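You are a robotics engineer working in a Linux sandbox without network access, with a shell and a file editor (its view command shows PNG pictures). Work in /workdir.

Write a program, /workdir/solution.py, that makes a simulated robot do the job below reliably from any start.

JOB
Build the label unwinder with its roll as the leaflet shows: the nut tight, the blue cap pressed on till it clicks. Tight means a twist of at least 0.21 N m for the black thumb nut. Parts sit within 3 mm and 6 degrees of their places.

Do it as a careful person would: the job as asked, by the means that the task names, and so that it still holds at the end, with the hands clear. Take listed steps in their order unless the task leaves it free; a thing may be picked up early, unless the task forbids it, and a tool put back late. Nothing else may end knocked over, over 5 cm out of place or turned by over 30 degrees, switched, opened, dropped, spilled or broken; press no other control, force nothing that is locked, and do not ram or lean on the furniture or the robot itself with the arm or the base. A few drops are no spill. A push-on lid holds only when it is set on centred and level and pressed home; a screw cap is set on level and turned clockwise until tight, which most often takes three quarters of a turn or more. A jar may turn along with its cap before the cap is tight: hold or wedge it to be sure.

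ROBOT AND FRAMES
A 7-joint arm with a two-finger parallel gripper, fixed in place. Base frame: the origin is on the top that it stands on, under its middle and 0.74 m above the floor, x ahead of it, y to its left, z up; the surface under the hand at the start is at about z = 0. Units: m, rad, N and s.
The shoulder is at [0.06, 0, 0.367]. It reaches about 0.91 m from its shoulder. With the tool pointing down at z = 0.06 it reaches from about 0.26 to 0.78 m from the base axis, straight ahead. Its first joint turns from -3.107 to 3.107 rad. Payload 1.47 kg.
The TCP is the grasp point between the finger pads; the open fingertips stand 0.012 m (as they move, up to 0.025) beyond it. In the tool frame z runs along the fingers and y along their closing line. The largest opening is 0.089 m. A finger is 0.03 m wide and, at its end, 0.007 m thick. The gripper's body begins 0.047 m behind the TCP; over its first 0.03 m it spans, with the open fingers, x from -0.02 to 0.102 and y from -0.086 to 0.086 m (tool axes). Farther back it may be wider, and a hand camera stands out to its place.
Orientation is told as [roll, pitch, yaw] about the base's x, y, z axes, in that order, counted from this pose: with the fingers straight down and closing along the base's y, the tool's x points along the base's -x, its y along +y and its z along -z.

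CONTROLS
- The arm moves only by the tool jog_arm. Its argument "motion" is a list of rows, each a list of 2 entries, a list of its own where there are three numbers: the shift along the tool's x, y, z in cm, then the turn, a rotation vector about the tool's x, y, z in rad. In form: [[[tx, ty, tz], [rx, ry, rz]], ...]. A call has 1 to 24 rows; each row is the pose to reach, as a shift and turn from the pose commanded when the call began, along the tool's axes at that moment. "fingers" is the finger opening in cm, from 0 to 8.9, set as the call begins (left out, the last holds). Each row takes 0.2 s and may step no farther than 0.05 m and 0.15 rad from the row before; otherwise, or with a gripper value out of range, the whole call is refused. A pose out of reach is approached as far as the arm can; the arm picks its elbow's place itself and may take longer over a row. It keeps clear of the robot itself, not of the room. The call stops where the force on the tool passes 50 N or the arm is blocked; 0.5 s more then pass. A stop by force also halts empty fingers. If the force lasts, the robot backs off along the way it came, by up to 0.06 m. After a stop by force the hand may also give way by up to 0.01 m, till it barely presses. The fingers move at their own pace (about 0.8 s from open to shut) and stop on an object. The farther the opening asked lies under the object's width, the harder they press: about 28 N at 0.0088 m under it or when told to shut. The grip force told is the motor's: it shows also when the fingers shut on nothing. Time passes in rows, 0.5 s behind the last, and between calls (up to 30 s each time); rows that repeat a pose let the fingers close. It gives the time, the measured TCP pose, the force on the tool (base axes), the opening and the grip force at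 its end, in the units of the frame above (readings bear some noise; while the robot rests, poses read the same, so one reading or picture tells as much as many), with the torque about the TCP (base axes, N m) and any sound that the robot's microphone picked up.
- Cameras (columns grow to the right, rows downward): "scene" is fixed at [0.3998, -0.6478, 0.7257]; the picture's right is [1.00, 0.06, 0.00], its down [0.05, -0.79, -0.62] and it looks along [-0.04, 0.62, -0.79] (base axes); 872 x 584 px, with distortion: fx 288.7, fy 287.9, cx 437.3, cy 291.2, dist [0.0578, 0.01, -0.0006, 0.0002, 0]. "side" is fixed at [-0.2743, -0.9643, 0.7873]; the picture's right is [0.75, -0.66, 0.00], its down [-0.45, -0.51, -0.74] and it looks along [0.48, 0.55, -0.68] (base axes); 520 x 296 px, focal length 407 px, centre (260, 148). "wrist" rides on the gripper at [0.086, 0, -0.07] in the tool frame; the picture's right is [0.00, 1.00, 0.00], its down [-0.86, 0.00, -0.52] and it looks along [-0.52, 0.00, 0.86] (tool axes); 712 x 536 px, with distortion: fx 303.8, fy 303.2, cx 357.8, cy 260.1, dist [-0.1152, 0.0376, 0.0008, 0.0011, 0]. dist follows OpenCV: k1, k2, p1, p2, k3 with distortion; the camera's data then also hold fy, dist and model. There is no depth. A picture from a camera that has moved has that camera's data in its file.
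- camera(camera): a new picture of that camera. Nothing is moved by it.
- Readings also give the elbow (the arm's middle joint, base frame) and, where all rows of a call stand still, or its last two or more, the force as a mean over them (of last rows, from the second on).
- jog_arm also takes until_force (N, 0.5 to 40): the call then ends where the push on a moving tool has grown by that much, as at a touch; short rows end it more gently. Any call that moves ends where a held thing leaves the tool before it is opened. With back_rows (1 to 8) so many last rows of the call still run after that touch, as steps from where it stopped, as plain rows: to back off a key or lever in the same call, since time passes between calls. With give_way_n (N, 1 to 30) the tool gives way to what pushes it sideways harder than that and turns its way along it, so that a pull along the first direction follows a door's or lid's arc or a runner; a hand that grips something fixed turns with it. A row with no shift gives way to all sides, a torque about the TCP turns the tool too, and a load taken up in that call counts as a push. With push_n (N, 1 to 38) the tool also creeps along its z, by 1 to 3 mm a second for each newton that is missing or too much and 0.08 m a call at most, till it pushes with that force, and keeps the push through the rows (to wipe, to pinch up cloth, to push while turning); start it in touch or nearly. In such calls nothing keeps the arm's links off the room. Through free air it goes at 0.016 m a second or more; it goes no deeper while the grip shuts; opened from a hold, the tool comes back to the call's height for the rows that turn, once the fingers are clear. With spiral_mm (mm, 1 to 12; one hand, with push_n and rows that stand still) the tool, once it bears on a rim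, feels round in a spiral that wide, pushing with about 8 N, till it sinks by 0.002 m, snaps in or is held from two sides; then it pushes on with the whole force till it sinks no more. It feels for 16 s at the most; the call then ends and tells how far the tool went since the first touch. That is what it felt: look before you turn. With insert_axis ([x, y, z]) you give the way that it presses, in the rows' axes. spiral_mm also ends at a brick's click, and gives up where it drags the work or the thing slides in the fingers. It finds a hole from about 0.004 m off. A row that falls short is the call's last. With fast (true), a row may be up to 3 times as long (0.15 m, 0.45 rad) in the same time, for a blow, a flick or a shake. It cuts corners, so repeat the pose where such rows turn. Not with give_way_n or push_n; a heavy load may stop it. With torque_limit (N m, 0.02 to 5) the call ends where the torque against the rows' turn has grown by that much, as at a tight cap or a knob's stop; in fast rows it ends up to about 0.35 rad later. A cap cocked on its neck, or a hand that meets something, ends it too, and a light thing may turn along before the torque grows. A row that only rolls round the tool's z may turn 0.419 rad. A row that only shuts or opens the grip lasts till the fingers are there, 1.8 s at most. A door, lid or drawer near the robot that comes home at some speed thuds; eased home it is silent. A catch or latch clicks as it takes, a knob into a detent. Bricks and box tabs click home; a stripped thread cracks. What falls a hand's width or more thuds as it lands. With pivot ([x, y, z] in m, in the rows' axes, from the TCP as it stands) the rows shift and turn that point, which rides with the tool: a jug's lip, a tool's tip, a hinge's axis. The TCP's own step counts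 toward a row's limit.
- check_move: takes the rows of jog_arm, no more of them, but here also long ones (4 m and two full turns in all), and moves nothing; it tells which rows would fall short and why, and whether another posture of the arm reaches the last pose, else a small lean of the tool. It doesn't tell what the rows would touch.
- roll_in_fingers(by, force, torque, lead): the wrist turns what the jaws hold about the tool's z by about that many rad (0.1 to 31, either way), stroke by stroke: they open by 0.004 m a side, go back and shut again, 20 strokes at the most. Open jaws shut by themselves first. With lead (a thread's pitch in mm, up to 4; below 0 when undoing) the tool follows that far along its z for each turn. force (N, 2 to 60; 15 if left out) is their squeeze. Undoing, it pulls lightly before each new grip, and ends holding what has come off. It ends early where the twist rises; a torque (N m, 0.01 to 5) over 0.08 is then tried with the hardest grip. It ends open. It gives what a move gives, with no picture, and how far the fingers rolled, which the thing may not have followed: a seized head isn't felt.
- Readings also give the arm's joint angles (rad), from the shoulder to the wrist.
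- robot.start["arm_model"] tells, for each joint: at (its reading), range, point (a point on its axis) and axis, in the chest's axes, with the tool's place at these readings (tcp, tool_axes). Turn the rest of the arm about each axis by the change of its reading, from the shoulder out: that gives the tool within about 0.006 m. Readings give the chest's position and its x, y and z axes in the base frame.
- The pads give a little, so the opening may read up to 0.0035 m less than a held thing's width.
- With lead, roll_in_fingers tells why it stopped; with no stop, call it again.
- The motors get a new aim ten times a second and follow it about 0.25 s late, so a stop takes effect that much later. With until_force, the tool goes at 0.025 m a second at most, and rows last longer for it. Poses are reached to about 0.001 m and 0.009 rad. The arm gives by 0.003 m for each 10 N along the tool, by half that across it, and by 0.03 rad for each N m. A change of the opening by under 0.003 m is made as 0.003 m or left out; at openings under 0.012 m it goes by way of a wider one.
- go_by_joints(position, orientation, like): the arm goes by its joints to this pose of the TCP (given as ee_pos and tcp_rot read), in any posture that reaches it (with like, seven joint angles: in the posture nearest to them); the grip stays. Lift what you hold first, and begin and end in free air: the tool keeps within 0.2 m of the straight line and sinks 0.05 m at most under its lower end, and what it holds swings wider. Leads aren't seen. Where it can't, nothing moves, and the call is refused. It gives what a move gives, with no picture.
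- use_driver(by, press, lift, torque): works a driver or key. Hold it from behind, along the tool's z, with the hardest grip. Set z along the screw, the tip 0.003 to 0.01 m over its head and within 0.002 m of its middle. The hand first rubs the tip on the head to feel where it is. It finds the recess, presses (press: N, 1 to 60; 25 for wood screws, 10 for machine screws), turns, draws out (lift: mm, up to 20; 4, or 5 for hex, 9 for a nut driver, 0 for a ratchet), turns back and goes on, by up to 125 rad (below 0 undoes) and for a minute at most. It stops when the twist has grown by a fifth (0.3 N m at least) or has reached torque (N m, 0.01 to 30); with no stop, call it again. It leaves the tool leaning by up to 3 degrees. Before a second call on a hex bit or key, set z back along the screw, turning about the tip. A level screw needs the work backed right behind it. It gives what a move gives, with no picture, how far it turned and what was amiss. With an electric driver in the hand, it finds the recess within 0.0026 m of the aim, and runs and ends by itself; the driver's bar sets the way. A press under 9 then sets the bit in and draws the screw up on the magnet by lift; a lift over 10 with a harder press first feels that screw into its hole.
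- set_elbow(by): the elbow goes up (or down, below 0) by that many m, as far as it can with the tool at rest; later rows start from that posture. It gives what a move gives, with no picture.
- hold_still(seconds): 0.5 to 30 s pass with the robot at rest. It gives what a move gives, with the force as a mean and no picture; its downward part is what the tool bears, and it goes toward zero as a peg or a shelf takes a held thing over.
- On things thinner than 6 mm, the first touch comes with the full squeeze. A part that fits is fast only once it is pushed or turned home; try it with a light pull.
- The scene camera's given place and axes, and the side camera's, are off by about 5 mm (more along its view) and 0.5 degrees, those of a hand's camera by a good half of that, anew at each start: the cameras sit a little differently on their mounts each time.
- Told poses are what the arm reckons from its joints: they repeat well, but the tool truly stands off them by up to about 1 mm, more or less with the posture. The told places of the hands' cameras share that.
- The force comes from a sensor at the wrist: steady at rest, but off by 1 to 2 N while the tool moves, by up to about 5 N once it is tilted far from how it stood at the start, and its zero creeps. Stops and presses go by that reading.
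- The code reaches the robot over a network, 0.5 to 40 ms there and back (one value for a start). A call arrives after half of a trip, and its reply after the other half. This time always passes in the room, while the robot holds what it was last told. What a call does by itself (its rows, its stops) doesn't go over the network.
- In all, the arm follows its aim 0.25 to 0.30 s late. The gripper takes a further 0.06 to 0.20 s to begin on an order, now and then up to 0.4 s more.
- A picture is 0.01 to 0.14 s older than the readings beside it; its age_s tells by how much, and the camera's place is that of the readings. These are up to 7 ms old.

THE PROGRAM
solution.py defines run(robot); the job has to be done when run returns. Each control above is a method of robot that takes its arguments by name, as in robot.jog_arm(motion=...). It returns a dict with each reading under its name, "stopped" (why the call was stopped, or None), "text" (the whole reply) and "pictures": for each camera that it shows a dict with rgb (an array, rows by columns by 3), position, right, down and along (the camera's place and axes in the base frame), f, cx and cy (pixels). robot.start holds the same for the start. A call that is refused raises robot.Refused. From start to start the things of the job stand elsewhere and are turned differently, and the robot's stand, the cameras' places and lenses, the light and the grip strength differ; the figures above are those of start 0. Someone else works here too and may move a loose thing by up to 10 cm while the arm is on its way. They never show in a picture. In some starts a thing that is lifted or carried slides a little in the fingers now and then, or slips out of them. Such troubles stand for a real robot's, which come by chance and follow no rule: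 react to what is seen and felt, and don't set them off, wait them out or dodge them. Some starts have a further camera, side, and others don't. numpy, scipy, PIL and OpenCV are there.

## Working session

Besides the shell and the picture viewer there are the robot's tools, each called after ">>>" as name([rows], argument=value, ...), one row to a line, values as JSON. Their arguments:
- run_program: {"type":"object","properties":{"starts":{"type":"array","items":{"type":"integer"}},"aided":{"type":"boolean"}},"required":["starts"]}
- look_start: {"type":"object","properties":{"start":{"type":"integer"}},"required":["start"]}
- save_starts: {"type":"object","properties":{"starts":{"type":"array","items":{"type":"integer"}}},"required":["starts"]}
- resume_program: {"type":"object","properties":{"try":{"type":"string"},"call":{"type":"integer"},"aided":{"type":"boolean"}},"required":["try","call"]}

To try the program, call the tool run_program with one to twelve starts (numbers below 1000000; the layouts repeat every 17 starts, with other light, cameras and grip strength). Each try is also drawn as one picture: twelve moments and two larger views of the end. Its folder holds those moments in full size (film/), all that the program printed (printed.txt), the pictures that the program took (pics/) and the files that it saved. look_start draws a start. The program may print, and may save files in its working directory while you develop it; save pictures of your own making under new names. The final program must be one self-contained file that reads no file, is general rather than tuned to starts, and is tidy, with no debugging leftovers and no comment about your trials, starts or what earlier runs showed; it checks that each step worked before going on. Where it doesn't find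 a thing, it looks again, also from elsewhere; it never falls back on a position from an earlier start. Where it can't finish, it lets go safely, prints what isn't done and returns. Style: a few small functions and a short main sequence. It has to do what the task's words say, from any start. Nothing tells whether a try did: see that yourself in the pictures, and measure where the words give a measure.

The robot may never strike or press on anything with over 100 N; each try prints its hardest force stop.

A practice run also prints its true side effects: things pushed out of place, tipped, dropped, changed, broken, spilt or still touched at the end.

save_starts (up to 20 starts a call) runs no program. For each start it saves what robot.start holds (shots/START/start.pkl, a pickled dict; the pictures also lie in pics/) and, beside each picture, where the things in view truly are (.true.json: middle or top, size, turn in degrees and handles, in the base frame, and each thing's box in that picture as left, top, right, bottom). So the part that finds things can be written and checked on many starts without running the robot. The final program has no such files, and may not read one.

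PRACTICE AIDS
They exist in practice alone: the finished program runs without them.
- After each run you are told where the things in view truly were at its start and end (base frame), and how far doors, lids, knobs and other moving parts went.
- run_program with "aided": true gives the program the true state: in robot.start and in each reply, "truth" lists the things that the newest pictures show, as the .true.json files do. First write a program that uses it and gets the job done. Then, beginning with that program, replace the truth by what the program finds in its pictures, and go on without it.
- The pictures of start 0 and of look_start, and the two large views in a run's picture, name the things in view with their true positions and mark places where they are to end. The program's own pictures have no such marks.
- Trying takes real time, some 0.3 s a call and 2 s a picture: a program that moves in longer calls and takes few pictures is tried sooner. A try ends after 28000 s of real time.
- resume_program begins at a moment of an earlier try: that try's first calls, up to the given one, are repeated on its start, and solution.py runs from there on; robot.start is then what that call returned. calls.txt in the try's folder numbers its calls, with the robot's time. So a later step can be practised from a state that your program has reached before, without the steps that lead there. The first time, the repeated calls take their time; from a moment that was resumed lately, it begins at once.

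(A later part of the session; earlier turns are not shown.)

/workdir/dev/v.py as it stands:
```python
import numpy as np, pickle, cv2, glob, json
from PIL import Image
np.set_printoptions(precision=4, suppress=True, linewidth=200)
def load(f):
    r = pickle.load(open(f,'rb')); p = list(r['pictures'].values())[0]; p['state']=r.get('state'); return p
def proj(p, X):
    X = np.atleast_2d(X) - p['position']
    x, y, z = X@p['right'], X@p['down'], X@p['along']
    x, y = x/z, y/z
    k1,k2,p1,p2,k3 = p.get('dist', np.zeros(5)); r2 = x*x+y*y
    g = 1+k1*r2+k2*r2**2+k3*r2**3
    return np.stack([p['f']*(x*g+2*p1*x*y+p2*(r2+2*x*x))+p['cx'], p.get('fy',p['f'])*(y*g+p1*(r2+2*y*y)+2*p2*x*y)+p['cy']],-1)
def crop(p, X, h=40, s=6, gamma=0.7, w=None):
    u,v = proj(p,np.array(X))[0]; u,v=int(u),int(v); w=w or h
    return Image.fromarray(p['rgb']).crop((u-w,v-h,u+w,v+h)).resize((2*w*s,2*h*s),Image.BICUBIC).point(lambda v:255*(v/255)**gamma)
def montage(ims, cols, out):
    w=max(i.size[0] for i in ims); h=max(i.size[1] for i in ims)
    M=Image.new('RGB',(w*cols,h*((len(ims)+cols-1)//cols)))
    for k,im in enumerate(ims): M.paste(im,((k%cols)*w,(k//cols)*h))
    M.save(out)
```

```bash
cd /workdir; cat src/c_fit.py src/d_arm.py
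```

```text
# ---------------------------------------------------------------- measuring by outlines

def in_sight(shape, points, eye):
    """Which points a stack of cylinders neither hides from eye nor stands behind."""
    rays = (eye - points) / np.linalg.norm(eye - points, axis=1)[:, None]
    along_rays = points[:, None] + np.arange(-0.06, 0.1, 0.001)[:, None] * rays[:, None]
    return shape_distance(shape, along_rays).min(1) > -0.0002


def silhouette(shape, eye):
    """Points and tangents of the outline that a stack of cylinders shows to eye, in the stack's frame."""
    points, tangents = [], []
    bearing, distance = np.arctan2(eye[1], eye[0]), np.hypot(eye[0], eye[1])
    for radius, low, high in shape:
        for z in (low, high):
            points.append(circle(radius, z, int(24 + 1500 * radius)))
            tangents.append(np.cross(UP, points[-1]) / radius)
        for side in (1, -1) if distance > radius else ():
            angle = bearing + side * np.arccos(radius / distance)
            flank = radius * np.array([np.cos(angle), np.sin(angle), 0])
            points.append(flank + np.arange(low, high, 0.002)[:, None] * UP)
            tangents.append(np.tile(UP, (len(points[-1]), 1)))
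    points, tangents = np.vstack(points), np.vstack(tangents)
    keep = in_sight(shape, points, eye)
    return points[keep], tangents[keep]


def part_outline(part, eye):
    """A part's silhouette, with the hole in whichever end faces the eye."""
    points, tangents = silhouette(part.shape, eye)
    for bore, z, facing in zip(part.bores, (0, part.height), (-eye[2], eye[2] - part.height)):
        if bore and facing > 0.3 * np.hypot(eye[0], eye[1]):
            hole = circle(bore, z, 24)
            points, tangents = np.vstack([points, hole]), np.vstack([tangents, np.cross(UP, hole) / bore])
    return points, tangents


def plate_outline(eye):
    """The plate's rounded top edges; those facing the eye merge with their shadows and are left out."""
    points, tangents = [], []
    for axis, side in product((0, 1), (1, -1)):
        out = side * np.eye(3)[axis]
        if eye @ out < PLATE[axis] / 2:
            tangent = np.cross(UP, out)
            middle = out * (PLATE[axis] / 2 - PLATE_ROUNDING) + UP * (PLATE[2] - PLATE_ROUNDING)
            graze = np.cross(eye - middle, tangent)
            graze *= np.sign(graze @ out) * PLATE_ROUNDING / np.linalg.norm(graze)
            half = PLATE[1 - axis] / 2 - 0.008
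            points.append(middle + graze + np.arange(-half, half, 0.003)[:, None] * tangent)
            tangents.append(np.tile(tangent, (len(points[-1]), 1)))
    return np.vstack(points), np.vstack(tangents)


def base_outline(stacks, eye):
    """The plate's outline and those of the stacks on it, each given as its foot and its shape."""
    pieces = [plate_outline(eye)]
    for foot, shape in stacks:
        points, tangents = silhouette(shape, eye - foot)
        pieces.append((points + foot, tangents))
    points, tangents = map(np.vstack, zip(*pieces))
    keep = np.all([in_sight(shape, points - foot, eye - foot) for foot, shape in stacks], 0)
    return points[keep], tangents[keep]


def colour_slopes(view, pixels, along, normal, steps):
    """How fast the colour changes at some steps across an outline; what a shadow could cause counts for less."""
    profile = 0
    for aside in (-1, 0, 1):
        grid = (pixels[:, None] + steps[:, None] * normal[:, None] + aside * along[:, None]).astype(np.float32)
        colours = cv2.remap(view.image, grid[..., 0], grid[..., 1], cv2.INTER_CUBIC, None, cv2.BORDER_REPLICATE)
        profile = profile + colours / 3
    change = profile[:, 2:] - profile[:, :-2]
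    wood = np.exp(np.linalg.solve(FEATURES, view.wood))
    shade = (change @ wood)[..., None] * wood / (wood @ wood)
    return np.linalg.norm(change - 0.65 * shade, axis=2), steps[1:-1]


def find_edges(view, outline, pose, reach, hidden=None):
    """For the outline's points in plain view: the point, the nearest strong edge, its normal and its strength."""
    points, tangents = outline(apply(np.linalg.inv(pose), view.pose[:3, 3]))
    keep = view.shows(apply(pose, points))
    if hidden is not None:
        keep &= ~view.sample(view.hull_mask(hidden, grow=3), view.project(apply(pose, points)))
    points, tangents = points[keep], tangents[keep]
    if not len(points):
        return points, np.zeros((0, 2)), np.zeros((0, 2)), np.zeros(0)
    pixels = view.project(apply(pose, points))
    along = view.project(apply(pose, points + 1e-4 * tangents)) - pixels
    along /= np.linalg.norm(along, axis=1)[:, None] + 1e-12
    normal = along[:, ::-1] * [-1, 1]
    slope, steps = colour_slopes(view, pixels, along, normal, np.arange(-reach - 1, reach + 1.1, 0.5))
    peak = 1 + np.argmax((slope * np.exp(-0.5 * (steps / reach) ** 2))[:, 1:-1], 1)
    before, at, after = (slope[np.arange(len(peak)), peak + k] for k in (-1, 0, 1))
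    offset = steps[peak] + 0.5 * np.clip(0.5 * (before - after) / np.minimum(before - 2 * at + after, -1e-6), -1, 1)
    return points, pixels + offset[:, None] * normal, normal, at


def robust_step(values, errors, slopes, weights, span):
    """The change of some values that best cancels their errors, heeding large errors less and less."""
    change = np.zeros(len(values))
    for tolerance in (span, span / 2, span / 4, span / 4):
        weighted = slopes.T * weights / (1 + ((errors + slopes @ change) / tolerance) ** 2)
        change = -np.linalg.solve(weighted @ slopes + np.eye(len(values)), weighted @ errors + values)
    return change


def fit_outline(views, outline, guess, spread, reach=6, hidden=None, axes=np.eye(3), calibrate=False):
    """The pose that lays an outline on the pictures' edges, and the share of the outline that fits there.

    spread tells how far the pose may differ from the guess: shifts along and turns about the three axes.
    With calibrate, the hand camera's mount is fitted along with it.
    """
    scale = np.r_[spread, MOUNT_SPREAD] if calibrate else np.array(spread, float)
    free = np.flatnonzero(scale)

    def pose_of(values):
        full = np.zeros(len(scale))
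        full[free] = values * scale[free]
        if calibrate:
            views[0].mount[:] = full[6:]
        return make_pose(guess[:3, 3] + axes @ full[:3], turn(axes @ full[3:6]) @ guess[:3, :3])

    def misfit(values, edges):
        pose = pose_of(values)
        return np.concatenate([((view.project(apply(pose, points)) - pixels) * normal).sum(1)
                               for view, (points, pixels, normal, _) in zip(views, edges)])

    values = np.r_[np.zeros(6), views[0].mount / MOUNT_SPREAD][free]
    for span in (reach, reach, (reach + 2) / 2, 2, 2):
        edges = [find_edges(view, outline, pose_of(values), span, hidden) for view in views]
        strong = np.concatenate([strength >= EDGE for *_, strength in edges])
        errors = misfit(values, edges)
        slopes = np.transpose([(misfit(values + step, edges) - errors) / 0.01 for step in 0.01 * np.eye(len(values))])
        values = values + robust_step(values, errors, slopes, strong * 150 * len(views) / max(len(errors), 25), span)
    fitting = strong & (np.abs(misfit(values, edges)) < 1)
    return pose_of(values), float(fitting.sum() / max(len(fitting), 25))


# ---------------------------------------------------------------- the arm

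STILL = [[0, 0, 0], [0, 0, 0]]
STRAIGHT_ELBOW = 0.72   # the angle where the arm is too stretched to work well
STRAIGHT_WRIST = 0.35   # the angle below which a leaning hand makes the wrist wind up
CRAMPED = 0.2           # the wrist's distance from the first joint where it would meet the robot's body
CAREFUL_HEIGHT = 0.125  # below it the fingers are among the things on the bench
TRAVEL_HEIGHT = 0.2
CLEAR_HEIGHT = 0.3
WIDEST = 0.089


class Kinematics:
    """The arm's joints, kept in the postures where the upper arm is not twisted."""

    def __init__(self, start):
        model = start["arm_model"]
        chest = make_pose(start["chest position"], np.transpose(start["chest axes"]))
        self.points, self.axes = apply(chest, model["point"]), np.array(model["axis"]) @ chest[:3, :3].T
        self.angles, self.limits = np.array(model["at"]), np.array(model["range"])
        self.tool = chest @ make_pose(model["tcp"], Rotation.from_matrix(np.transpose(model["tool_axes"])).as_matrix())
        self.column = self.points[0, :2]

    def polar(self, position):
        """Distance and bearing from the first joint's axis."""
        x, y = position[:2] - self.column
        return np.hypot(x, y), np.arctan2(y, x)

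    def forward(self, joints):
        moved, points, axes = np.eye(4), [], []
        for point, axis, spin in zip(self.points, self.axes, turn(self.axes * (joints - self.angles)[:, None])):
            points.append(apply(moved, point))
            axes.append(moved[:3, :3] @ axis)
            moved = moved @ make_pose(point - spin @ point, spin)
        return moved @ self.tool, np.array(points), np.array(axes)

    def solve(self, pose):
        """Joint angles that reach a pose with some room to spare, or None."""
        distance, bearing = self.polar(wrist_of(pose))
        if distance < CRAMPED:
            return None
        joints = np.array([bearing, 0.3, 0, 1.3, 0, 1.5, np.pi + bearing - yaw_of(pose)])
        for _ in range(25):
            tool, points, axes = self.forward(joints)
            error = np.r_[pose[:3, 3] - tool[:3, 3], 0.3 * turn_between(tool, pose)]
            if np.linalg.norm(error) < 2e-4:
                joints[6] = wrap(joints[6])
                inside = np.all((joints > self.limits[:, 0] + 0.04) & (joints < self.limits[:, 1] - 0.04))
                bent = joints[3] > STRAIGHT_ELBOW and (joints[5] > STRAIGHT_WRIST or pose[2, 2] < -0.99)
                return joints if inside and bent else None
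            jacobian = np.c_[np.cross(axes, tool[:3, 3] - points), 0.3 * axes].T * [1, 1, 0, 1, 1, 1, 1]
            step = jacobian.T @ np.linalg.solve(jacobian @ jacobian.T + 1e-5 * np.eye(6), error)
            joints = joints + step / max(1, np.abs(step).max() / 0.5)
        return None


class Arm(Kinematics):
    """Moves the robot and keeps its latest readings."""

    def __init__(self, robot):
        super().__init__(robot.start)
        self.robot, self.state = robot, robot.start
        first = View(robot.start["pictures"]["wrist"])
        self.seat, self.mount, self.wood = np.linalg.inv(self.pose) @ first.told, np.zeros(6), first.wood
        self.aim = self.pose        # the commanded pose, from which rows count
        self.held = None            # the pose of the held part in the tool frame
        self.least_width = 0        # a narrower opening means that the fingers have lost it

    @property
    def pose(self):
        turned = Rotation.from_euler("xyz", self.state["tcp_rot"]).as_matrix()
        return make_pose(self.state["ee_pos"], turned @ TOOL_DOWN)

    @property
    def height(self):
        return self.state["ee_pos"][2]

    @property
    def width(self):
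        return self.state["width"]

    def call(self, control, aim=None, **arguments):
        """Works a control that ends at aim (by default, where the hand is) and notices a lost part."""
        try:
            self.state = getattr(self.robot, control)(**arguments)
        except self.robot.Refused as why:
            raise Refusal(f"the robot refused ({why})") from why
        aim = self.aim if aim is None else aim
        self.aim = aim if not self.state["stopped"] and self.is_at(aim, 0.0015) else self.pose
        if self.width < self.least_width or "held thing left" in str(self.state["stopped"]):
            self.held, self.least_width = None, 0
            raise Trouble("the fingers hold nothing")
        return self.state

    def is_at(self, pose, within):
        return apart(self.pose, pose) < within

    def look(self):
        picture = self.robot.camera(camera="wrist")["pictures"]["wrist"]
        return View(picture, self.pose, self.width, self.seat, self.mount, self.wood)

    def look_from_afar(self):
        return View(self.robot.camera(camera="scene")["pictures"]["scene"])

    def open(self, opening):
        self.held, self.least_width = None, 0
        if abs(opening - self.width) > 0.002:
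            self.call("jog_arm", motion=[STILL] * 3, fingers=100 * min(opening, WIDEST))

    def grip(self, width, squeeze):
        self.least_width = max(width - 0.75 * squeeze, 0.002)
        self.call("jog_arm", motion=[STILL] * 4, fingers=100 * max(width - squeeze, 0))

    def glide(self, goal, step=0.025, **options):
        """Goes straight to a pose; tells whether nothing stopped it."""
        for _ in range(6):
            relative = np.linalg.inv(self.aim) @ goal
            shift, spin = relative[:3, 3], Rotation.from_matrix(relative[:3, :3]).as_rotvec()
            count = int(max(np.linalg.norm(shift) / step, np.linalg.norm(spin) / 0.1)) + 1
            shares = np.arange(1, min(count, 24) + 1) / count
            rows = [[(100 * share * shift).tolist(), (share * spin).tolist()] for share in shares]
            end = self.aim @ make_pose(shares[-1] * shift, turn(shares[-1] * spin))
            if self.call("jog_arm", end, motion=rows, **options)["stopped"]:
                return False
            if count <= 24 and self.is_at(goal, 0.004):
                return True
        return False

    def move(self, goal, **options):
        if not self.is_at(goal, 0.0015) and not self.glide(goal, **options):
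            raise Trouble("the hand was stopped on its way" if self.state["stopped"] else "the hand fell short")

    def hop(self, goal):
        """Goes to a pose by the joints, or straight if they find no way."""
        joints = self.solve(goal)
        if joints is None:
            raise Trouble("a pose is out of reach")
        angles = Rotation.from_matrix(goal[:3, :3] @ TOOL_DOWN).as_euler("xyz")
        try:
            self.call("go_by_joints", goal,
                      position=goal[:3, 3].tolist(), orientation=angles.tolist(), like=joints.tolist())
        except Refusal:
            self.move(goal)
        if self.state["stopped"]:
            raise Trouble("the arm was stopped on its way")

    def rise(self):
        if self.height < TRAVEL_HEIGHT - 0.01:
            self.move(raised(self.aim, TRAVEL_HEIGHT))

    def lower(self, goal):
        """Comes down to a pose; near it and among the things on the bench it goes slowly and stops at a touch."""
        self.move(raised(goal, min(self.height, max(CAREFUL_HEIGHT, goal[2, 3] + 0.02))))
        self.move(goal, step=0.005, until_force=8)

    def travel(self, goal):
        """Rises, goes over everything on the bench in short hops, and comes down to a pose."""
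        self.rise()
        above = raised(goal, max(TRAVEL_HEIGHT, goal[2, 3]))
        if not self.is_at(above, 0.03):
            self.move(self.roomy(self.aim))
            self.hop_along(self.aim, self.roomy(above))
        self.move(above)
        if goal[2, 3] < above[2, 3]:
            self.lower(goal)

    def hop_along(self, start, end):
        first, last = (np.r_[pose[:3, 3], self.twist_of(pose), lean_of(pose)] for pose in (start, end))
        change = last - first
        count = int(max(np.linalg.norm(change[:3]) / 0.22, abs(change[3]) / 2.8, abs(change[4]) / 0.36)) + 1
        for share in np.arange(1, count) / count:
            *position, twist, lean = first + share * change
            between = self.roomy(self.twisted(np.array(position), np.clip(twist, -2.5, 2.5), lean))
            if self.solve(between) is not None:
                self.hop(between)
        self.hop(end)

    def roomy(self, pose):
        """The nearest pose with the same axes from which the hand can swing round."""
        return shifted(pose, self.within_reach(wrist_of(pose)) - wrist_of(pose))

    def twist_of(self, pose):
        """How far the camera is turned away from pointing outwards; about the last joint's angle."""
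        return wrap(np.pi + self.polar(pose[:3, 3])[1] - yaw_of(pose))

    def twisted(self, position, twist, lean=0.0):
        return tool_pose(position, np.pi + self.polar(position)[1] - twist, lean)

    def within_reach(self, position):
        """The nearest place where the hand can turn freely."""
        distance, bearing = self.polar(position)
        distance = np.clip(distance, 0.28, 0.66)
        return np.r_[self.column + distance * np.array([np.cos(bearing), np.sin(bearing)]), position[2]]
```

```bash
cd /workdir; cat src/e_bench.py; cat dev/inhand.py dev/anyhow.py dev/onplate.py; cat mk lg lk
```

```text
# ---------------------------------------------------------------- what stands where

PLATE_BOX = PLATE * [[-0.5, -0.5, 0], [0.5, 0.5, 1]]
PEDESTAL = np.array([[-0.13, -0.135, 0.068], [0.14, 0.225, 0.1]])
HAND_BOXES = ([[-0.022, -0.062, -0.08], [0.022, 0.062, -0.047]],
              [[-0.04, -0.062, -0.16], [0.04, 0.062, -0.08]],
              [[0.06, -0.025, -0.11], [0.105, 0.025, -0.047]],
              [[-0.07, -0.03, -0.16], [-0.04, 0.03, -0.1]],
              [[-0.045, -0.045, -0.26], [0.045, 0.045, -0.16]])
VOXEL = 0.01


@lru_cache
def hand_points(opening):
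    return np.vstack([box_points(box, 0.008) for box in finger_boxes(opening)[:4]]
                     + [box_points(box, 0.022) for box in (*finger_boxes(opening)[4:], *HAND_BOXES)])


def hand_distance(points, opening):
    """How far points in the tool frame are from the hand."""
    boxes = (*finger_boxes(opening), *HAND_BOXES)
    return np.min([box_distance(points, np.min(box, 0), np.max(box, 0)) for box in boxes], 0)


def post_shape(post):
    return ((post.radius, PLATE[2], post.top), *([COLLAR] if post is SHORT_POST else []))


class Bench:
    """The poses of the plate and the parts, and a map of everything else."""

    def __init__(self):
        self.plate = None
        self.loose = {}         # part: pose
        self.mounted = {}       # part: height of its foot on its post
        self.blocked = []       # poses of the tool on the way to which the hand met something
        self.free = self.corner = None

    def on_post(self, post, z=0.0):
        return make_pose(apply(self.plate, [post.offset, 0, z]), self.plate[:3, :3])

    def post_points(self):
        """Points along the posts, which are thin enough to slip between the hand's points."""
        return apply(self.plate, [[post.offset, 0, z] for post in POSTS for z in np.arange(post.top, PLATE[2], -0.005)])

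    def bodies(self, without=None):
        """Shape and pose of the posts and the parts."""
        return ([(post_shape(post), self.on_post(post)) for post in POSTS]
                + [(part.shape, pose) for part, pose in self.loose.items() if part is not without]
                + [(part.shape, self.on_post(part.post, z)) for part, z in self.mounted.items() if part is not without])

    def is_threaded(self, part):
        """Whether a loose part is on its post, at any height."""
        return np.linalg.norm((self.loose[part] - self.on_post(part.post))[:2, 3]) < 0.004

    def stacks(self, with_posts=False):
        """Foot and shape, in the plate's frame, of what sits on each post."""
        shapes = {post: list(post_shape(post)[0 if with_posts else 1:]) for post in POSTS}
        for part, z in self.mounted.items():
            shapes[part.post] += [(r, z + low, z + high) for r, low, high in part.shape]
        return [(np.array([post.offset, 0, 0]), shape) for post, shape in shapes.items() if shape]

    def hulls(self):
        """Points that span the plate and each body, the plate first."""
        bodies = [apply(pose, shape_points(shape)) for shape, pose in self.bodies()]
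        return [apply(self.plate, box_points(PLATE_BOX, 1)), *bodies]

    def distance(self, points, without=None):
        """How far points are from the known things."""
        plate = box_distance(apply(np.linalg.inv(self.plate), points), *PLATE_BOX)
        bodies = [shape_distance(shape, apply(np.linalg.inv(pose), points)) for shape, pose in self.bodies(without)]
        return np.min([plate, box_distance(points, *PEDESTAL), *bodies], 0)

    def map_room(self, views):
        """Carves away the space through which wood or a known thing is seen.

        What is left counts as solid up to a bottle's height, and farther in as high as a leaning leaflet.
        """
        self.corner = np.r_[self.plate[:2, 3] - 0.7, 0]
        cells = self.corner + VOXEL * np.stack(np.mgrid[:141, :141, :21], -1)
        solid = np.ones(cells.shape[:3], bool)
        for view in views:
            bare = view.masks["ground"] | view.hull_mask(self.hulls(), grow=5)
            bare = ndimage.binary_opening(ndimage.binary_closing(bare, iterations=2), iterations=4) & view.masks["seen"]
            solid[solid] = ~view.sample(bare, view.project(cells[solid]))
        depth = VOXEL * ndimage.distance_transform_edt(solid[..., 0])
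        solid = np.logical_and.accumulate(solid, axis=2) & (cells[..., 2] < 0.07 + 2 * depth[..., None])
        self.free = VOXEL * (ndimage.distance_transform_edt(~solid) - ndimage.distance_transform_edt(solid))

    def room_distance(self, points):
        """How far points are from the things that are only mapped; negative inside them."""
        cells = np.moveaxis((points - self.corner) / VOXEL, -1, 0)
        return ndimage.map_coordinates(self.free, cells, order=1, mode="nearest")

    def ground(self, points):
        """The height of the bench, the plate or its stacks under some points."""
        local = apply(np.linalg.inv(self.plate), points) * [1, 1, 0]
        tops = [high * (np.linalg.norm(local - foot, axis=-1) < r)
                for foot, shape in self.stacks() for r, _, high in shape]
        return np.max([PLATE[2] * (box_distance(local, *PLATE_BOX) <= 0), *tops], 0)

    def taken(self, floor):
        """The cells of a floor that known things cover."""
        return self.distance(floor.cells + 0.004 * UP) < 0.003

    def in_the_open(self, place):
        """The nearest place, towards the plate, over which the hand has room to turn."""
        places = np.linspace([*place[:2], 0.18], self.plate[:3, 3] + 0.18 * UP, 30)
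        return places[np.argmax(np.minimum(self.room_distance(places), 0.19)), :2]


# ---------------------------------------------------------------- choosing poses

TWISTS = np.arange(-2.7, 2.71, 0.3)
LEANS = (0.0, 0.2, -0.2, 0.35, -0.35, 0.5, -0.5, 0.65, -0.65)
LEAN_RANGE = (-1.08, 0.55)      # beyond it the wrist or the camera meets the bench before the fingertips do
GAP = 0.018             # how much wider than a part the fingers open


class Grip(NamedTuple):
    cost: float
    tool: np.ndarray
    width: float        # of what is between the fingers


def grip_pose(part, lean):
    """The tool's pose in the frame of the part that it holds."""
    axes, reach = tool_pose([0, 0, 0], 0, lean)[:3, :3], fingertip_reach(part.width)
    on_axis = axes @ [np.clip(0.035 * lean, -0.0105, 0.0105), 0, reach]
    return make_pose([-on_axis[0], 0, part.tips + reach * np.cos(lean) + 0.015 * abs(np.sin(lean))], axes)


def crowding(bench, grip, part):
    """A cost for how near the open hand comes to other things at a grip and on its way there."""
    opening = min(grip.width + GAP, WIDEST)
    way = [raised(grip.tool, grip.tool[2, 3] + up) for up in (0, 0.025, 0.06)]
    points = np.vstack([apply(tool, hand_points(opening)) for tool in way])
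    posts = np.vstack([apply(np.linalg.inv(tool), bench.post_points()) for tool in way])
    known = min(bench.distance(points, part).min(), hand_distance(posts, opening).min() - SPINDLE.radius)
    room = bench.room_distance(points).min()
    if known < 0.0015 or min(points[:, 2].min(), bench.distance(points).min()) < 0.001:
        return np.inf
    return (max(0, 1 - known / 0.014) ** 2 + 0.5 * max(0, 1 - room / 0.03) ** 2 + 200 * max(0, -room)
            + 2 * sum(apart(grip.tool, tool) < 0.025 for tool in bench.blocked))


def best_grip(arm, bench, part, grips):
    """The cheapest of some grips, counting the room around it and the arm's ease."""
    least, best = np.inf, None
    for grip in sorted(grips, key=lambda g: g.cost):
        if grip.cost >= least:
            break
        cost = grip.cost + crowding(bench, grip, part)
        if cost < least:
            postures = [arm.solve(raised(grip.tool, z)) for z in (grip.tool[2, 3], CAREFUL_HEIGHT, TRAVEL_HEIGHT)]
            if all(joints is not None and abs(joints[6]) < 2.8 for joints in postures):
                cramped = max(0, 0.28 - arm.polar(wrist_of(grip.tool))[0])
                cost += 0.04 * postures[0][6] ** 2 + 0.1 * postures[0][4] ** 2 + 10 * cramped
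                least, best = min((least, best), (cost, grip), key=lambda pair: pair[0])
    if best is None:
        raise Trouble("the hand finds no room")
    return best


def around(arm, position):
    """Upright poses at a place, turned to suit each twist of the hand."""
    return [make_pose(position, turn(yaw_of(arm.twisted(position, twist)) * UP)) for twist in TWISTS]


def top_grips(arm, part, place):
    """Grips on a standing part: upright where they can be, leaning where they must."""
    poses = [make_pose(place[:3, 3], tipping(place[:3, 2]) @ pose[:3, :3]) for pose in around(arm, place[:3, 3])]
    return [Grip(bool(lean) + abs(lean), pose @ grip_pose(part, lean), part.width) for pose in poses for lean in LEANS]


def side_grips(part, place):
    """Grips on a fallen part: best those that let it be turned up far; by its ends it can only be moved."""
    radius, low, high = max(part.shape)
    by_rim = part.width < radius < WIDEST / 2 - 0.003
    across, level = (2 * radius, (low + high) / 2) if by_rim else (part.width, part.height / 2)
    middle, axis = apply(place, level * UP), place[:3, 2]
    floor, grips = apply(place, shape_points(part.shape))[:, 2].min(), []
    yaws = np.arctan2(axis[1], axis[0]) + np.arange(0, 6.2, np.pi / 8 if axis[2] < -0.98 else np.pi / 2)
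    for yaw, lean in product(yaws, np.linspace(*LEAN_RANGE, 12)):
        axes = tool_pose(middle, yaw, lean)[:3, :3]
        left = min(abs(upright - np.clip(upright, *LEAN_RANGE)) for upright in uprighting_leans(part, axis @ axes))
        skew = abs(axis @ axes[:, 1])
        cost, width = (2 * left + 2 * skew, across) if skew < 0.6 else (2, part.height)
        reach = fingertip_reach(width)
        for aside, depth in product((-0.01, -0.005, 0, 0.005, 0.01), (0.003, 0.006, 0.009, 0.012)):
            tool = make_pose(middle - axes @ [aside, 0, reach - depth], axes)
            if apply(tool, [[-0.015, 0, reach], [0.015, 0, reach]])[:, 2].min() > floor + 0.002:
                grips.append(Grip(cost + 0.3 * abs(lean) + 15 * abs(aside) + 40 * (0.012 - depth), tool, width))
    return grips


def uprighting_leans(part, axis):
    """The leans of the hand at which a part would stand, given its axis in the tool frame."""
    return [np.arctan2(-way * axis[0], -way * axis[2]) for way in ((1, -1) if part.reversible else (1,))]


def plan_grip(arm, bench, part):
    place = bench.loose[part]
    grips = top_grips(arm, part, place) if place[2, 2] > 0.2 else []
    return best_grip(arm, bench, part, grips + (side_grips(part, place) if place[2, 2] < 0.9 else []))


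def plan_set_down(arm, bench, part):
    """The tool's pose that stands the held part on an empty place, as nearly upright as the hand allows."""
    upright = min(uprighting_leans(part, arm.held[:3, 2]), key=lambda lean: abs(lean - np.mean(LEAN_RANGE)))
    body, places, grips = apply(arm.held, shape_points(part.shape)), free_places(arm, bench, part.radius), []
    for lean in np.clip(upright, LEAN_RANGE[0] - 0.22, LEAN_RANGE[1] + 0.25) * np.r_[1:0.6:-0.06, 0.3, 0]:
        axes = tool_pose([0, 0, 0], 0, lean)[:3, :3]
        rest = -(body @ axes[2]).min()
        fall = max(0, 0.002 - (hand_points(arm.width) @ axes[2]).min() - rest)
        tool = make_pose([-body.mean(0) @ axes[0], 0, rest + fall], axes)
        grips += [Grip(3 * abs(upright - lean) + 0.7 * fall / part.radius + 0.1 * rank, pose @ tool, arm.width)
                  for rank, place in enumerate(places) for pose in around(arm, place)]
    return best_grip(arm, bench, part, grips).tool


def free_places(arm, bench, radius):
    """Some empty places on the bench that are easy to reach, the best first."""
    places = bench.plate[:3, 3] + box_points([[-0.4, -0.4, 0], [0.4, 0.4, 0]], 0.02)[::2]
    room = np.minimum(bench.distance(places + 0.002 * UP), bench.room_distance(places) - 0.03) - radius
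    headroom = bench.room_distance(places + 0.18 * UP)
    reach, way = (np.linalg.norm(places[:, :2] - origin, axis=1) for origin in (arm.column, arm.pose[:2, 3]))
    awkward = np.maximum(np.abs(reach - 0.52) - 0.05, 0)
    merit = np.minimum(room, 0.07) + 0.3 * np.minimum(headroom, 0.25) - 0.6 * awkward - 0.04 * way
    chosen = []
    for _ in range(6):
        chosen.append(places[merit.argmax()])
        merit[np.linalg.norm(places - chosen[-1], axis=1) < 0.05] = -np.inf
    return chosen


def post_strain(arm, plate, post):
    """How far a post stands outside the ring in which the upright hand works well."""
    return abs(arm.polar(apply(plate, [post.offset, 0, 0]))[0] - 0.47) - 0.23


def strain(arm, plate):
    return max(post_strain(arm, plate, post) for post in POSTS)


def plan_drag(arm, bench):
    """A short, clear shift that brings the base into easy reach."""
    rim = box_points(PLATE_BOX * [1, 1, 0], 0.02)

    def cost(shift):
        if strain(arm, shifted(bench.plate, shift)) > -0.035:
            return np.inf
        swept = np.vstack([apply(shifted(bench.plate, share * shift), rim) for share in (0.5, 1)])
        room = min([bench.room_distance(swept).min()] + [np.linalg.norm(swept - pose[:3, 3], axis=1).min() - part.radius
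                                                         for part, pose in bench.loose.items()])
        return np.linalg.norm(shift) + 3 * max(0, 0.05 - room)

    shift = min(np.vstack([circle(length, 0, 24) for length in np.arange(0.04, 0.25, 0.015)]), key=cost)
    if cost(shift) == np.inf:
        raise Trouble("the unwinder base cannot be brought into reach")
    return shift
exec(open('dev/base.py').read())
np.set_printoptions(precision=1,suppress=True,linewidth=200)
N={p.name:p for p in PARTS}
def inhand_cases(pat='0[1-9]*'):
    for d in sorted(glob.glob('runs/'+pat)):
        run=os.path.basename(d)
        if not os.path.exists(d+'/log.txt') or not os.path.exists(d+'/seat.npy'): continue
        L=open(d+'/log.txt').read().split('\n')
        for i,l in enumerate(L):
            m=re.match(r'  #\d+ pic (\d+) wrist',l)
            if not m: continue
            f=re.match(r' fit_outline (.*?) \[(.*?)\] tilt ([\d.]+) yaw \S+ d=\[(.*?)\] q=([\d.]+)',L[i+1])
            if not f or f[1] not in N: continue
            part=N[f[1]]; k=int(m[1]); s=pickle.load(open(f'{d}/st{k:03d}.pkl','rb')); st=s['state']
            if abs(st['width']-part.width)>0.004 or st['grip_force']<3: continue
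            T=toolof(st)
            if T[2,2]>-0.998 or float(f[3])>3: continue
            t=[t for t in s['truth'] or [] if part.name.split()[-1] in t['name']]
            post=np.array(f[2].split(),float)/1000; prior=post-np.array(f[4].split(),float)/1000
            yield run,k,part,T,prior,post,float(f[5]),(t[0] if t else None)
if __name__=='__main__':
    import collections; S=collections.defaultdict(list)
    for run,k,part,T,prior,post,q,t in inhand_cases():
        if t is None: continue
        foot=np.array(t['centre'])-part.height/2*UP; R=T[:3,:3]
        S[part.name].append((run,k,1000*(prior-foot)@R,1000*(post-foot)@R,q,t['tilt']%180))
    for n,v in S.items():
        ok=[r for r in v if np.abs(r[2]).max()<2.5 and r[5]<3]; a=np.array([r[2] for r in ok]); b=np.array([r[3] for r in ok])
        print(n,len(ok),'prior mean',a.mean(0),'sd',a.std(0),'max',np.abs(a).max(0),'| fit mean',b.mean(0),'sd',b.std(0),'max',np.abs(b).max(0),'q',np.percentile([r[4] for r in ok],[0,10,50]).round(2).tolist())
        for r in v:
            if r not in ok if False else not (np.abs(r[2]).max()<2.5 and r[5]<3): print('    moved',r[0],r[1],r[2],r[3],r[4],'tilt',r[5])
exec(open('dev/base.py').read())
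np.set_printoptions(precision=3,suppress=True)
def cases(pat,names=None):
    for d in sorted(glob.glob('runs/'+pat)):
        for f in sorted(glob.glob(d+'/look*.pkl')):
            L=pickle.load(open(f,'rb')); N={p.name:p for p in PARTS}; part=N[L['part']]
            if names and part.name.split()[-1] not in names: continue
            run=os.path.basename(d); tr=[t for k in L['pics'] for t in (pickle.load(open(f'{d}/st{k:03d}.pkl','rb'))['truth'] or []) if part.name.split()[-1] in t['name']]
            if len(tr)<2 or np.linalg.norm(np.array(tr[0]['centre'])-tr[-1]['centre'])>0.002: continue
            t=tr[-1]; c=np.array(t['centre'])
            if np.linalg.norm((c-L['middle'])[:2])>0.08: continue
            b=Bench(); b.plate=L['plate']; b.loose={N[n]:v for n,v in L['loose'].items()}; b.mounted={N[n]:v for n,v in L['mounted'].items()}
            vs=[rview(run,i) for i in L['pics']]
            for view in vs:
                plate = view.hull_mask(b.hulls()[:1], grow=1)
                if plate.any(): view.masks[part.colour] &= ~plate | (np.abs(np.log((view.image + 4) / (np.median(view.image[plate], 0) + 4))).max(2) > 0.3)
                view.masks["ground"] |= view.hull_mask(b.hulls(), grow=3) & ~view.masks[part.colour]
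            yield run,L['pics'][0],vs,b,part,t
if __name__=='__main__':
    for run,k,vs,b,part,t in cases(sys.argv[1],sys.argv[2:]):
        t0=time.time(); P,Q=measure_anyhow(vs,b,part,np.array(t['centre']))
        print(run,k,part.name.split()[-1],'true tilt',t['tilt'],'Q',round(Q,2),'got',None if P is None else (round(np.degrees(np.arccos(np.clip(P[2,2],-1,1)))),'head',round(np.degrees(np.arctan2(P[1,2],P[0,2]))),((apply(P,part.height/2*UP)-t['centre'])*1000).round(1)),round(time.time()-t0,1))

# ---- deliberate release over the plate
_aim = aim_at_post; _dropped = set(); _rng = [None]
def aim_at_post(arm, bench, part):
    if _rng[0] is None: _rng[0] = np.random.default_rng(int(abs(bench.plate[0, 3]) * 1e6) + SEED)
    rng = _rng[0]
    if part in _dropped or part not in DROP: return _aim(arm, bench, part)
    _dropped.add(part)
    for _ in range(3000):
        xy = apply(bench.plate, [rng.uniform(0.0, 0.09), rng.uniform(-0.048, 0.048), 0])[:2]
        lean = rng.choice([0, 0, 0, 0, -0.7, -1.0])
        goal = arm.twisted(np.r_[xy, 0.19], rng.uniform(-2.5, 2.5), lean)
        goal = shifted(goal, np.r_[xy - apply(goal @ arm.held, part.height / 2 * UP)[:2], 0])
        low = shifted(goal, (PLATE[2] + rng.uniform(0.005, 0.03) - apply(goal @ arm.held, shape_points(part.shape))[:, 2].min()) * UP)
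        ok = True
        for g in (low, shifted(low, 0.03 * UP), shifted(low, 0.06 * UP), raised(low, low[2, 3] + 0.03), raised(low, low[2, 3] + 0.06)):
            pts = np.vstack([apply(g, hand_points(arm.width + 0.01)), apply(g, hand_points(arm.width + 0.03)), apply(g @ arm.held, shape_points(part.shape))])
            ok = ok and bench.distance(pts).min() > 0.003 and hand_distance(apply(np.linalg.inv(g), bench.post_points()), arm.width + 0.03).min() > 0.008
        if ok and arm.solve(low) is not None and arm.solve(raised(low, 0.2)) is not None: break
    else: return _aim(arm, bench, part)
    arm.travel(low); arm.open(arm.width + 0.012); arm.call('hold_still', seconds=1)
    print(f'DROP {part.name} lean {lean:.2f} at {arm.state["ee_pos"]}')
    raise Trouble('dropped')
#!/bin/bash
cd /workdir; cat src/[a-z]_*.py > solution.py
[ "$1" = final ] || cat dev/debug.py >> solution.py
[ "$1" = drop ] && { cat dev/drop.py; echo "SEED = ${2:-0}; LOW = ${3:-0.05}; DROP = (${4:-BUSH, PLATTER, ROLL, FLANGE, RING, NUT, SPOOL, CAP},)"; } >> solution.py
python3 -m py_compile solution.py; wc -l solution.py
#!/bin/bash
# compact log view: lg RUN [from-call] [to-call]
f=/workdir/runs/$1/log.txt; [ -f $f ] || f=$(ls -d /workdir/runs/$1* | head -1)/log.txt
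awk -v a=${2:-0} -v b=${3:-99999} '/^  #/{n=substr($1,2)+0} n>=a&&n<=b' $f | sed -E "s/'motion'/m/; s/jog_a //; s/ Tz=-?0\.0[0-9]?//; s/ q=\[[^]]*\]//; s/, /,/g; s/  +/ /g; s/\([0-9.]+s\)//; s/'//g; s/fit_outline/fit/; s/tilt 0.0 //; s/([0-9]\.[0-9]{4})[0-9]+/\1/g" | cut -c1-${W:-220}
#!/bin/bash
# key lines only
W=400 ./lg "$@" | grep -v "^ fit \|go_by.*[0-9] *$\|spot_lying\|spot_standing\| pic \|fingers: 8.9\|find_on_post.*None" | sed -E 's/ F=\[[^]]*\]//; s/ g=[0-9.]+//; s/ t=[0-9.]+//; s/the force on the tool.*//; s/truth \[\] //; s/until_force/uf/; s/out of reach,approached as far as the arm can//' | cut -c1-${W:-140}
```

```bash
cd /workdir; cat dev/base.py; cat dev/debug.py; cat dev/replay.py; ls runs | tail -30
```

```text
import sys,os,time,re; sys.path.insert(0,'dev')
from v import *
exec(''.join(open(f).read() for f in sorted(glob.glob('src/[a-z]_*.py'))))
NAME={p.name.split()[-1]:p for p in PARTS}
def toolof(st): return make_pose(st['ee_pos'],Rotation.from_euler('xyz',st['tcp_rot']).as_matrix()@TOOL_DOWN)
def mkview(f,mount):
    p=load(f); st=p['state']; v=View(p,mount,toolof(st) if st else None,st['width'] if st else None); v.rgb=p['rgb']; return v
def rdir(run): return sorted(glob.glob(f'runs/{run}*'))[0]
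@lru_cache
def wood0(d): return wood_in(colour_features(np.array(Image.open(d+'/pics/000_wrist.png').convert('RGB'))))
def rview(run,k,mount=None):
    d=rdir(run); s=pickle.load(open(f'{d}/st{k:03d}.pkl','rb'))
    fs=[f for f in sorted(glob.glob(f'{d}/pics/*.png'),key=lambda f:int(os.path.basename(f).split('_')[0])) if not os.path.basename(f).startswith('000')]
    p=dict(s['cam']); p['rgb']=np.array(Image.open(fs[k-1]).convert('RGB'))
    if mount is None: mount=np.load(f'{d}/mount.npy') if os.path.exists(f'{d}/mount.npy') else np.zeros(6)
    v=View(p,toolof(s['state']),s['state']['width'],np.load(f'{d}/seat.npy') if os.path.exists(f'{d}/seat.npy') else np.linalg.inv(toolof(s['state']))@camera_pose(p),mount,wood0(d)) if s['name']=='wrist' else View(p); v.rgb=p['rgb']; v.truth=s.get('truth'); return v
def draw(v,outline,pose,h=60,s=4,hidden=None):
    pts,px,n,g=find_edges(v,outline,pose,2,hidden); m=v.project(apply(pose,pts))
    c=v.project(pose[:3,3]+pose[:3,2]*0.012).astype(int)
    im=np.array(Image.fromarray(v.rgb).crop((c[0]-h,c[1]-h,c[0]+h,c[1]+h)).resize((2*h*s,2*h*s),Image.BICUBIC).point(lambda v:255*(v/255)**0.7))
    for a,b,gg,nn in zip(m,px,g,n):
        q=((a-c+h+0.5)*s).astype(int); ok=gg>=EDGE and abs((a-b)@nn)<1
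        cv2.circle(im,(int(q[0]),int(q[1])),1,(0,255,0) if ok else (255,0,255),-1)
    return Image.fromarray(im)
def maskim(v):
    im=np.zeros(v.image.shape,np.uint8)
    for k,col in (('wood',(120,90,50)),('light',(230,230,230)),('dark',(70,70,90)),('green',(0,200,0)),('red',(255,0,0)),('orange',(255,140,0)),('blue',(0,0,255))): im[v.masks[k]]=col
    im[~v.masks['seen']]=(0.5*v.image[~v.masks['seen']]+[60,0,60]).astype(np.uint8); return Image.fromarray(im)
def resurvey(run,n=7):
    mount=np.zeros(6); vs=[rview(run,k,mount) for k in range(1,n+1)]; b=Bench()
    _,pl=spot_plate(Floor(vs[2:],vs[-1].tool[:2,3],0.26)); pl,fit=fit_outline(vs,plate_outline,pl,PLATE_ON_BENCH,10,calibrate=True)
    b.plate=max((pl,pl@make_pose([0,0,0],turn(np.pi*UP))),key=lambda pose:sum(post_contrast(v,pose) for v in vs))
    spot_parts(b,Floor(vs,b.plate[:2,3],0.62),PARTS); return vs,b
def mapim(b,s=4):
    solid=b.free<0; H=(solid*np.arange(1,solid.shape[2]+1)).max(2)/solid.shape[2]
    im=cv2.applyColorMap((H*255).astype(np.uint8),cv2.COLORMAP_TURBO)[...,::-1].copy(); im[H==0]=255
    im=cv2.resize(im,None,fx=s,fy=s,interpolation=cv2.INTER_NEAREST)
    px=lambda p:tuple(int(x) for x in (((p[:2]-b.corner[:2])/VOXEL+.5)*s)[::-1])
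    for p,P in b.loose.items(): cv2.circle(im,px(P[:3,3]),int(p.radius/VOXEL*s),(0,0,0),1)
    cv2.polylines(im,[np.array([px(apply(b.plate,[x*.1,y*.06,0])) for x,y in ((1,1),(1,-1),(-1,-1),(-1,1))])],True,(0,0,0))
    cv2.circle(im,px(np.array([.06,0])),8,(255,0,255),2)
    return Image.fromarray(im)
def rdir(run): return f'runs/{run}' if os.path.isdir(f'runs/{run}') else sorted(glob.glob(f'runs/{run}*'))[0]
class FakeRobot:
    def __init__(s,n): s.start=pickle.load(open(f'shots/{n}/start.pkl','rb'))
def rbench(run,k,survey_pics=range(1,8)):
    L=pickle.load(open(f'{rdir(run)}/look{k:03d}.pkl','rb')); N={p.name:p for p in PARTS}
    vs=[rview(run,i) for i in survey_pics]; b=Bench(); b.plate=L['plate']
    floor=Floor(vs,b.plate[:2,3],0.62)
    for part in sorted(PARTS,key=lambda p:-p.radius):
        sc,pl=spot_standing(floor,part,b.taken(floor)); b.loose[part]=make_pose(pl)
    b.map_room(vs); b.loose={N[n]:v for n,v in L['loose'].items()}; b.mounted={N[n]:v for n,v in L['mounted'].items()}
    return b,L,[rview(run,i) for i in L['pics']]


# ======== development only
import pickle as _pk, time as _tm
np.set_printoptions(precision=4, suppress=True, linewidth=220)
class _Logged:
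    def __init__(s, robot):
        s._r = robot; s.start = robot.start; s.Refused = robot.Refused; s.n = 0; s.pic = 0; s.last = robot.start
    def __getattr__(s, name):
        f = getattr(s._r, name)
        def g(**k):
            s.n += 1
            a = {x: (len(v) if x == 'motion' else v) for x, v in k.items() if x not in ('like', 'orientation', 'position')}
            try: r = f(**k)
            except s.Refused as e:
                print(f'  #{s.n} {name} {a} {k.get("position")} {k.get("orientation")} REFUSED {e}'); raise
            if name == 'camera':
                s.pic += 1
                st = {x: v for x, v in s.last.items() if x not in ('pictures', 'truth')}
                _pk.dump({'state': st, 'cam': {x: v for x, v in r['pictures'][k['camera']].items() if x != 'rgb'}, 'name': k['camera'], 'truth': r.get('truth')}, open(f'st{s.pic:03d}.pkl', 'wb'))
                print(f'  #{s.n} pic {s.pic} {k["camera"]}')
                if r.get('truth'): _TRUTH.update({t['name']: t for t in r['truth']})
            elif name == 'check_move': print(f'  #{s.n} check {r["text"][:150]}')
            else:
                s.last = r
                std = ('clock','ee_pos','tcp_rot','wrist_force','torque','width','grip_force','joint angles','elbow','joints allow','chest','stopped in','mean force','stops so far')
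                extra = [x[:260] for x in r['text'].split('\n') if not x.startswith(std)]
                print(f'  #{s.n} {name[:5]} {a} t={r["clock"]} p={r["ee_pos"]} r={r["tcp_rot"]} F={r["wrist_force"]} Tz={r["torque"][2]} w={r["width"]} g={r["grip_force"]} q={np.round(r["joint angles"],1)[[2,6]]}', (r['stopped'] or '')[:90], extra or '')
            return r
        return g
_TRUTH = {}
def _wrap(name, show):
    f = globals()[name]
    def g(*a, **k):
        t = _tm.process_time(); r = f(*a, **k); print(f' {name}', show(a, r), f'({_tm.process_time()-t:.1f}s)'); return r
    globals()[name] = g
def _pose(P): return f'{(P[:3,3]*1000).round(1)} tilt {np.degrees(np.arccos(np.clip(P[2,2],-1,1))):.1f} yaw {np.degrees(np.arctan2(P[1,0],P[0,0])):.1f}'
def _nm(o): return getattr(o.args[0], 'name', 'base') if hasattr(o, 'args') else 'plate'
_wrap('fit_outline', lambda a, r: f'{_nm(a[1])} {_pose(r[0])} d={((r[0]-a[2])[:3,3]*1000).round(1)} q={r[1]:.2f}')
_wrap('spot_standing', lambda a, r: f'{a[1].name} {r[0]:.2f} {r[1].round(3)}')
_wrap('spot_lying', lambda a, r: f'{a[1].name} {r[0]:.2f} {r[1].round(3)}')
_wrap('spot_plate', lambda a, r: f'{r[0]:.2f} {_pose(r[1])}')
_wrap('measure_anyhow', lambda a, r: f'{a[2].name} {_pose(r[0])} Q={r[1]:.2f} truth {[(t["centre"], t["tilt"], t["yaw"]) for n, t in _TRUTH.items() if a[2].name.split()[-1] in n]} mid {apply(r[0], a[2].height/2*UP).round(4)}')
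_wrap('find_on_post', lambda a, r: f'{a[2].name} {None if r is None else round(1000*(r[2,3]-a[2].seat),1)}')
_wrap('colour_share', lambda a, r: f'{r:.2f}') if 0 else None
_ls = look_closely
def look_closely(arm, bench, part, middle):
    r = _ls(arm, bench, part, middle); n = arm.robot.pic
    _pk.dump({'plate': bench.plate, 'loose': {p.name: v for p, v in bench.loose.items()}, 'mounted': {p.name: v for p, v in bench.mounted.items()}, 'part': part.name, 'middle': middle, 'pics': [n-2, n-1, n], 'mount': arm.mount, 'truth': dict(_TRUTH)}, open(f'look{n:03d}.pkl', 'wb'))
    return r
_run = run
def run(robot):
    import sys, io, traceback
    real = sys.stdout; log = open('log.txt', 'w', buffering=1)
    class T:
        def write(s, x):
            log.write(x); s.b = getattr(s, 'b', '') + x
            while '\n' in s.b:
                l, s.b = s.b.split('\n', 1)
                if not l.startswith(' '): real.write(l[:200] + '\n')
        def flush(s): pass
    sys.stdout = T()
    try: _run(_Logged(robot))
    except Exception: print(traceback.format_exc()); raise
    finally: sys.stdout = real
_survey = survey
def survey(arm, bench, *a):
    try: return _survey(arm, bench, *a)
    finally: np.save('mount.npy', arm.mount); np.save('seat.npy', arm.seat); print(' mount', arm.mount[:3]*1000, np.degrees(arm.mount[3:]))
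exec(open('dev/base.py').read())
np.set_printoptions(precision=3,suppress=True,linewidth=200)
def replay(run,start):
    """Views from a run without state pickles, with the surveyed bench."""
    d=rdir(run); arm=Arm(FakeRobot(start))
    fs=[f for f in sorted(glob.glob(d+'/pics/*_wrist.png'),key=lambda f:int(os.path.basename(f).split('_')[0])) if not os.path.basename(f).startswith('000')]
    def view(k,opening=0.0885):
        p={a:(np.array(b) if isinstance(b,list) else b) for a,b in json.load(open(fs[k-1][:-3]+'json')).items()}; p['rgb']=np.array(Image.open(fs[k-1]).convert('RGB'))
        v=View(p,camera_pose(p)@np.linalg.inv(arm.seat),opening,arm.seat,arm.mount,arm.wood); v.rgb=p['rgb']; return v
    vs=[view(k) for k in range(1,8)]; b=Bench()
    _,pl=spot_plate(Floor(vs[:4],vs[-1].tool[:2,3],0.3)); pl,_=fit_outline(vs[:4],plate_outline,pl,ON_BENCH,10,calibrate=True); pl,_=fit_outline(vs,plate_outline,pl,ON_BENCH,6,calibrate=True)
    posts=partial(base_outline,b.stacks(with_posts=True))
    b.plate=max((pl,pl@tilted([0,0,0],np.pi,0)),key=lambda pose:fit_outline(vs,posts,pose,(0.0005,0.0005,0,0,0,0),2)[1])
    floor=Floor(vs,pl[:2,3],0.62)
    for part in sorted(PARTS,key=lambda p:-p.radius): find_standing(floor,b,part)
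    b.map_room(vs)
    return arm,b,view
class StubArm: pass
def closely(vs,b,part):
    global look_towards
    keep=look_towards; look_towards=lambda *a:vs
    b2=b; io=b.in_the_open; b.in_the_open=lambda p:np.zeros(2)
    try: return look_closely(None,b,part,np.zeros(3))
    finally: look_towards=keep; b.in_the_open=io
032_start1003
032_start1004
032_start1005
032_start1006
032_start1007
032_start1008
032_start1009
032_start1010
032_start1011
032_start1012
032_start1013
032_start1014
033_start1015
033_start1016
033_start1017
033_start1018
033_start1019
033_start150007
033_start20418
033_start333331
033_start5032
033_start612345
033_start73125
033_start987654
035_start1003
035_start1005
035_start1008
035_start1012
035_start1016
035_start1019
```

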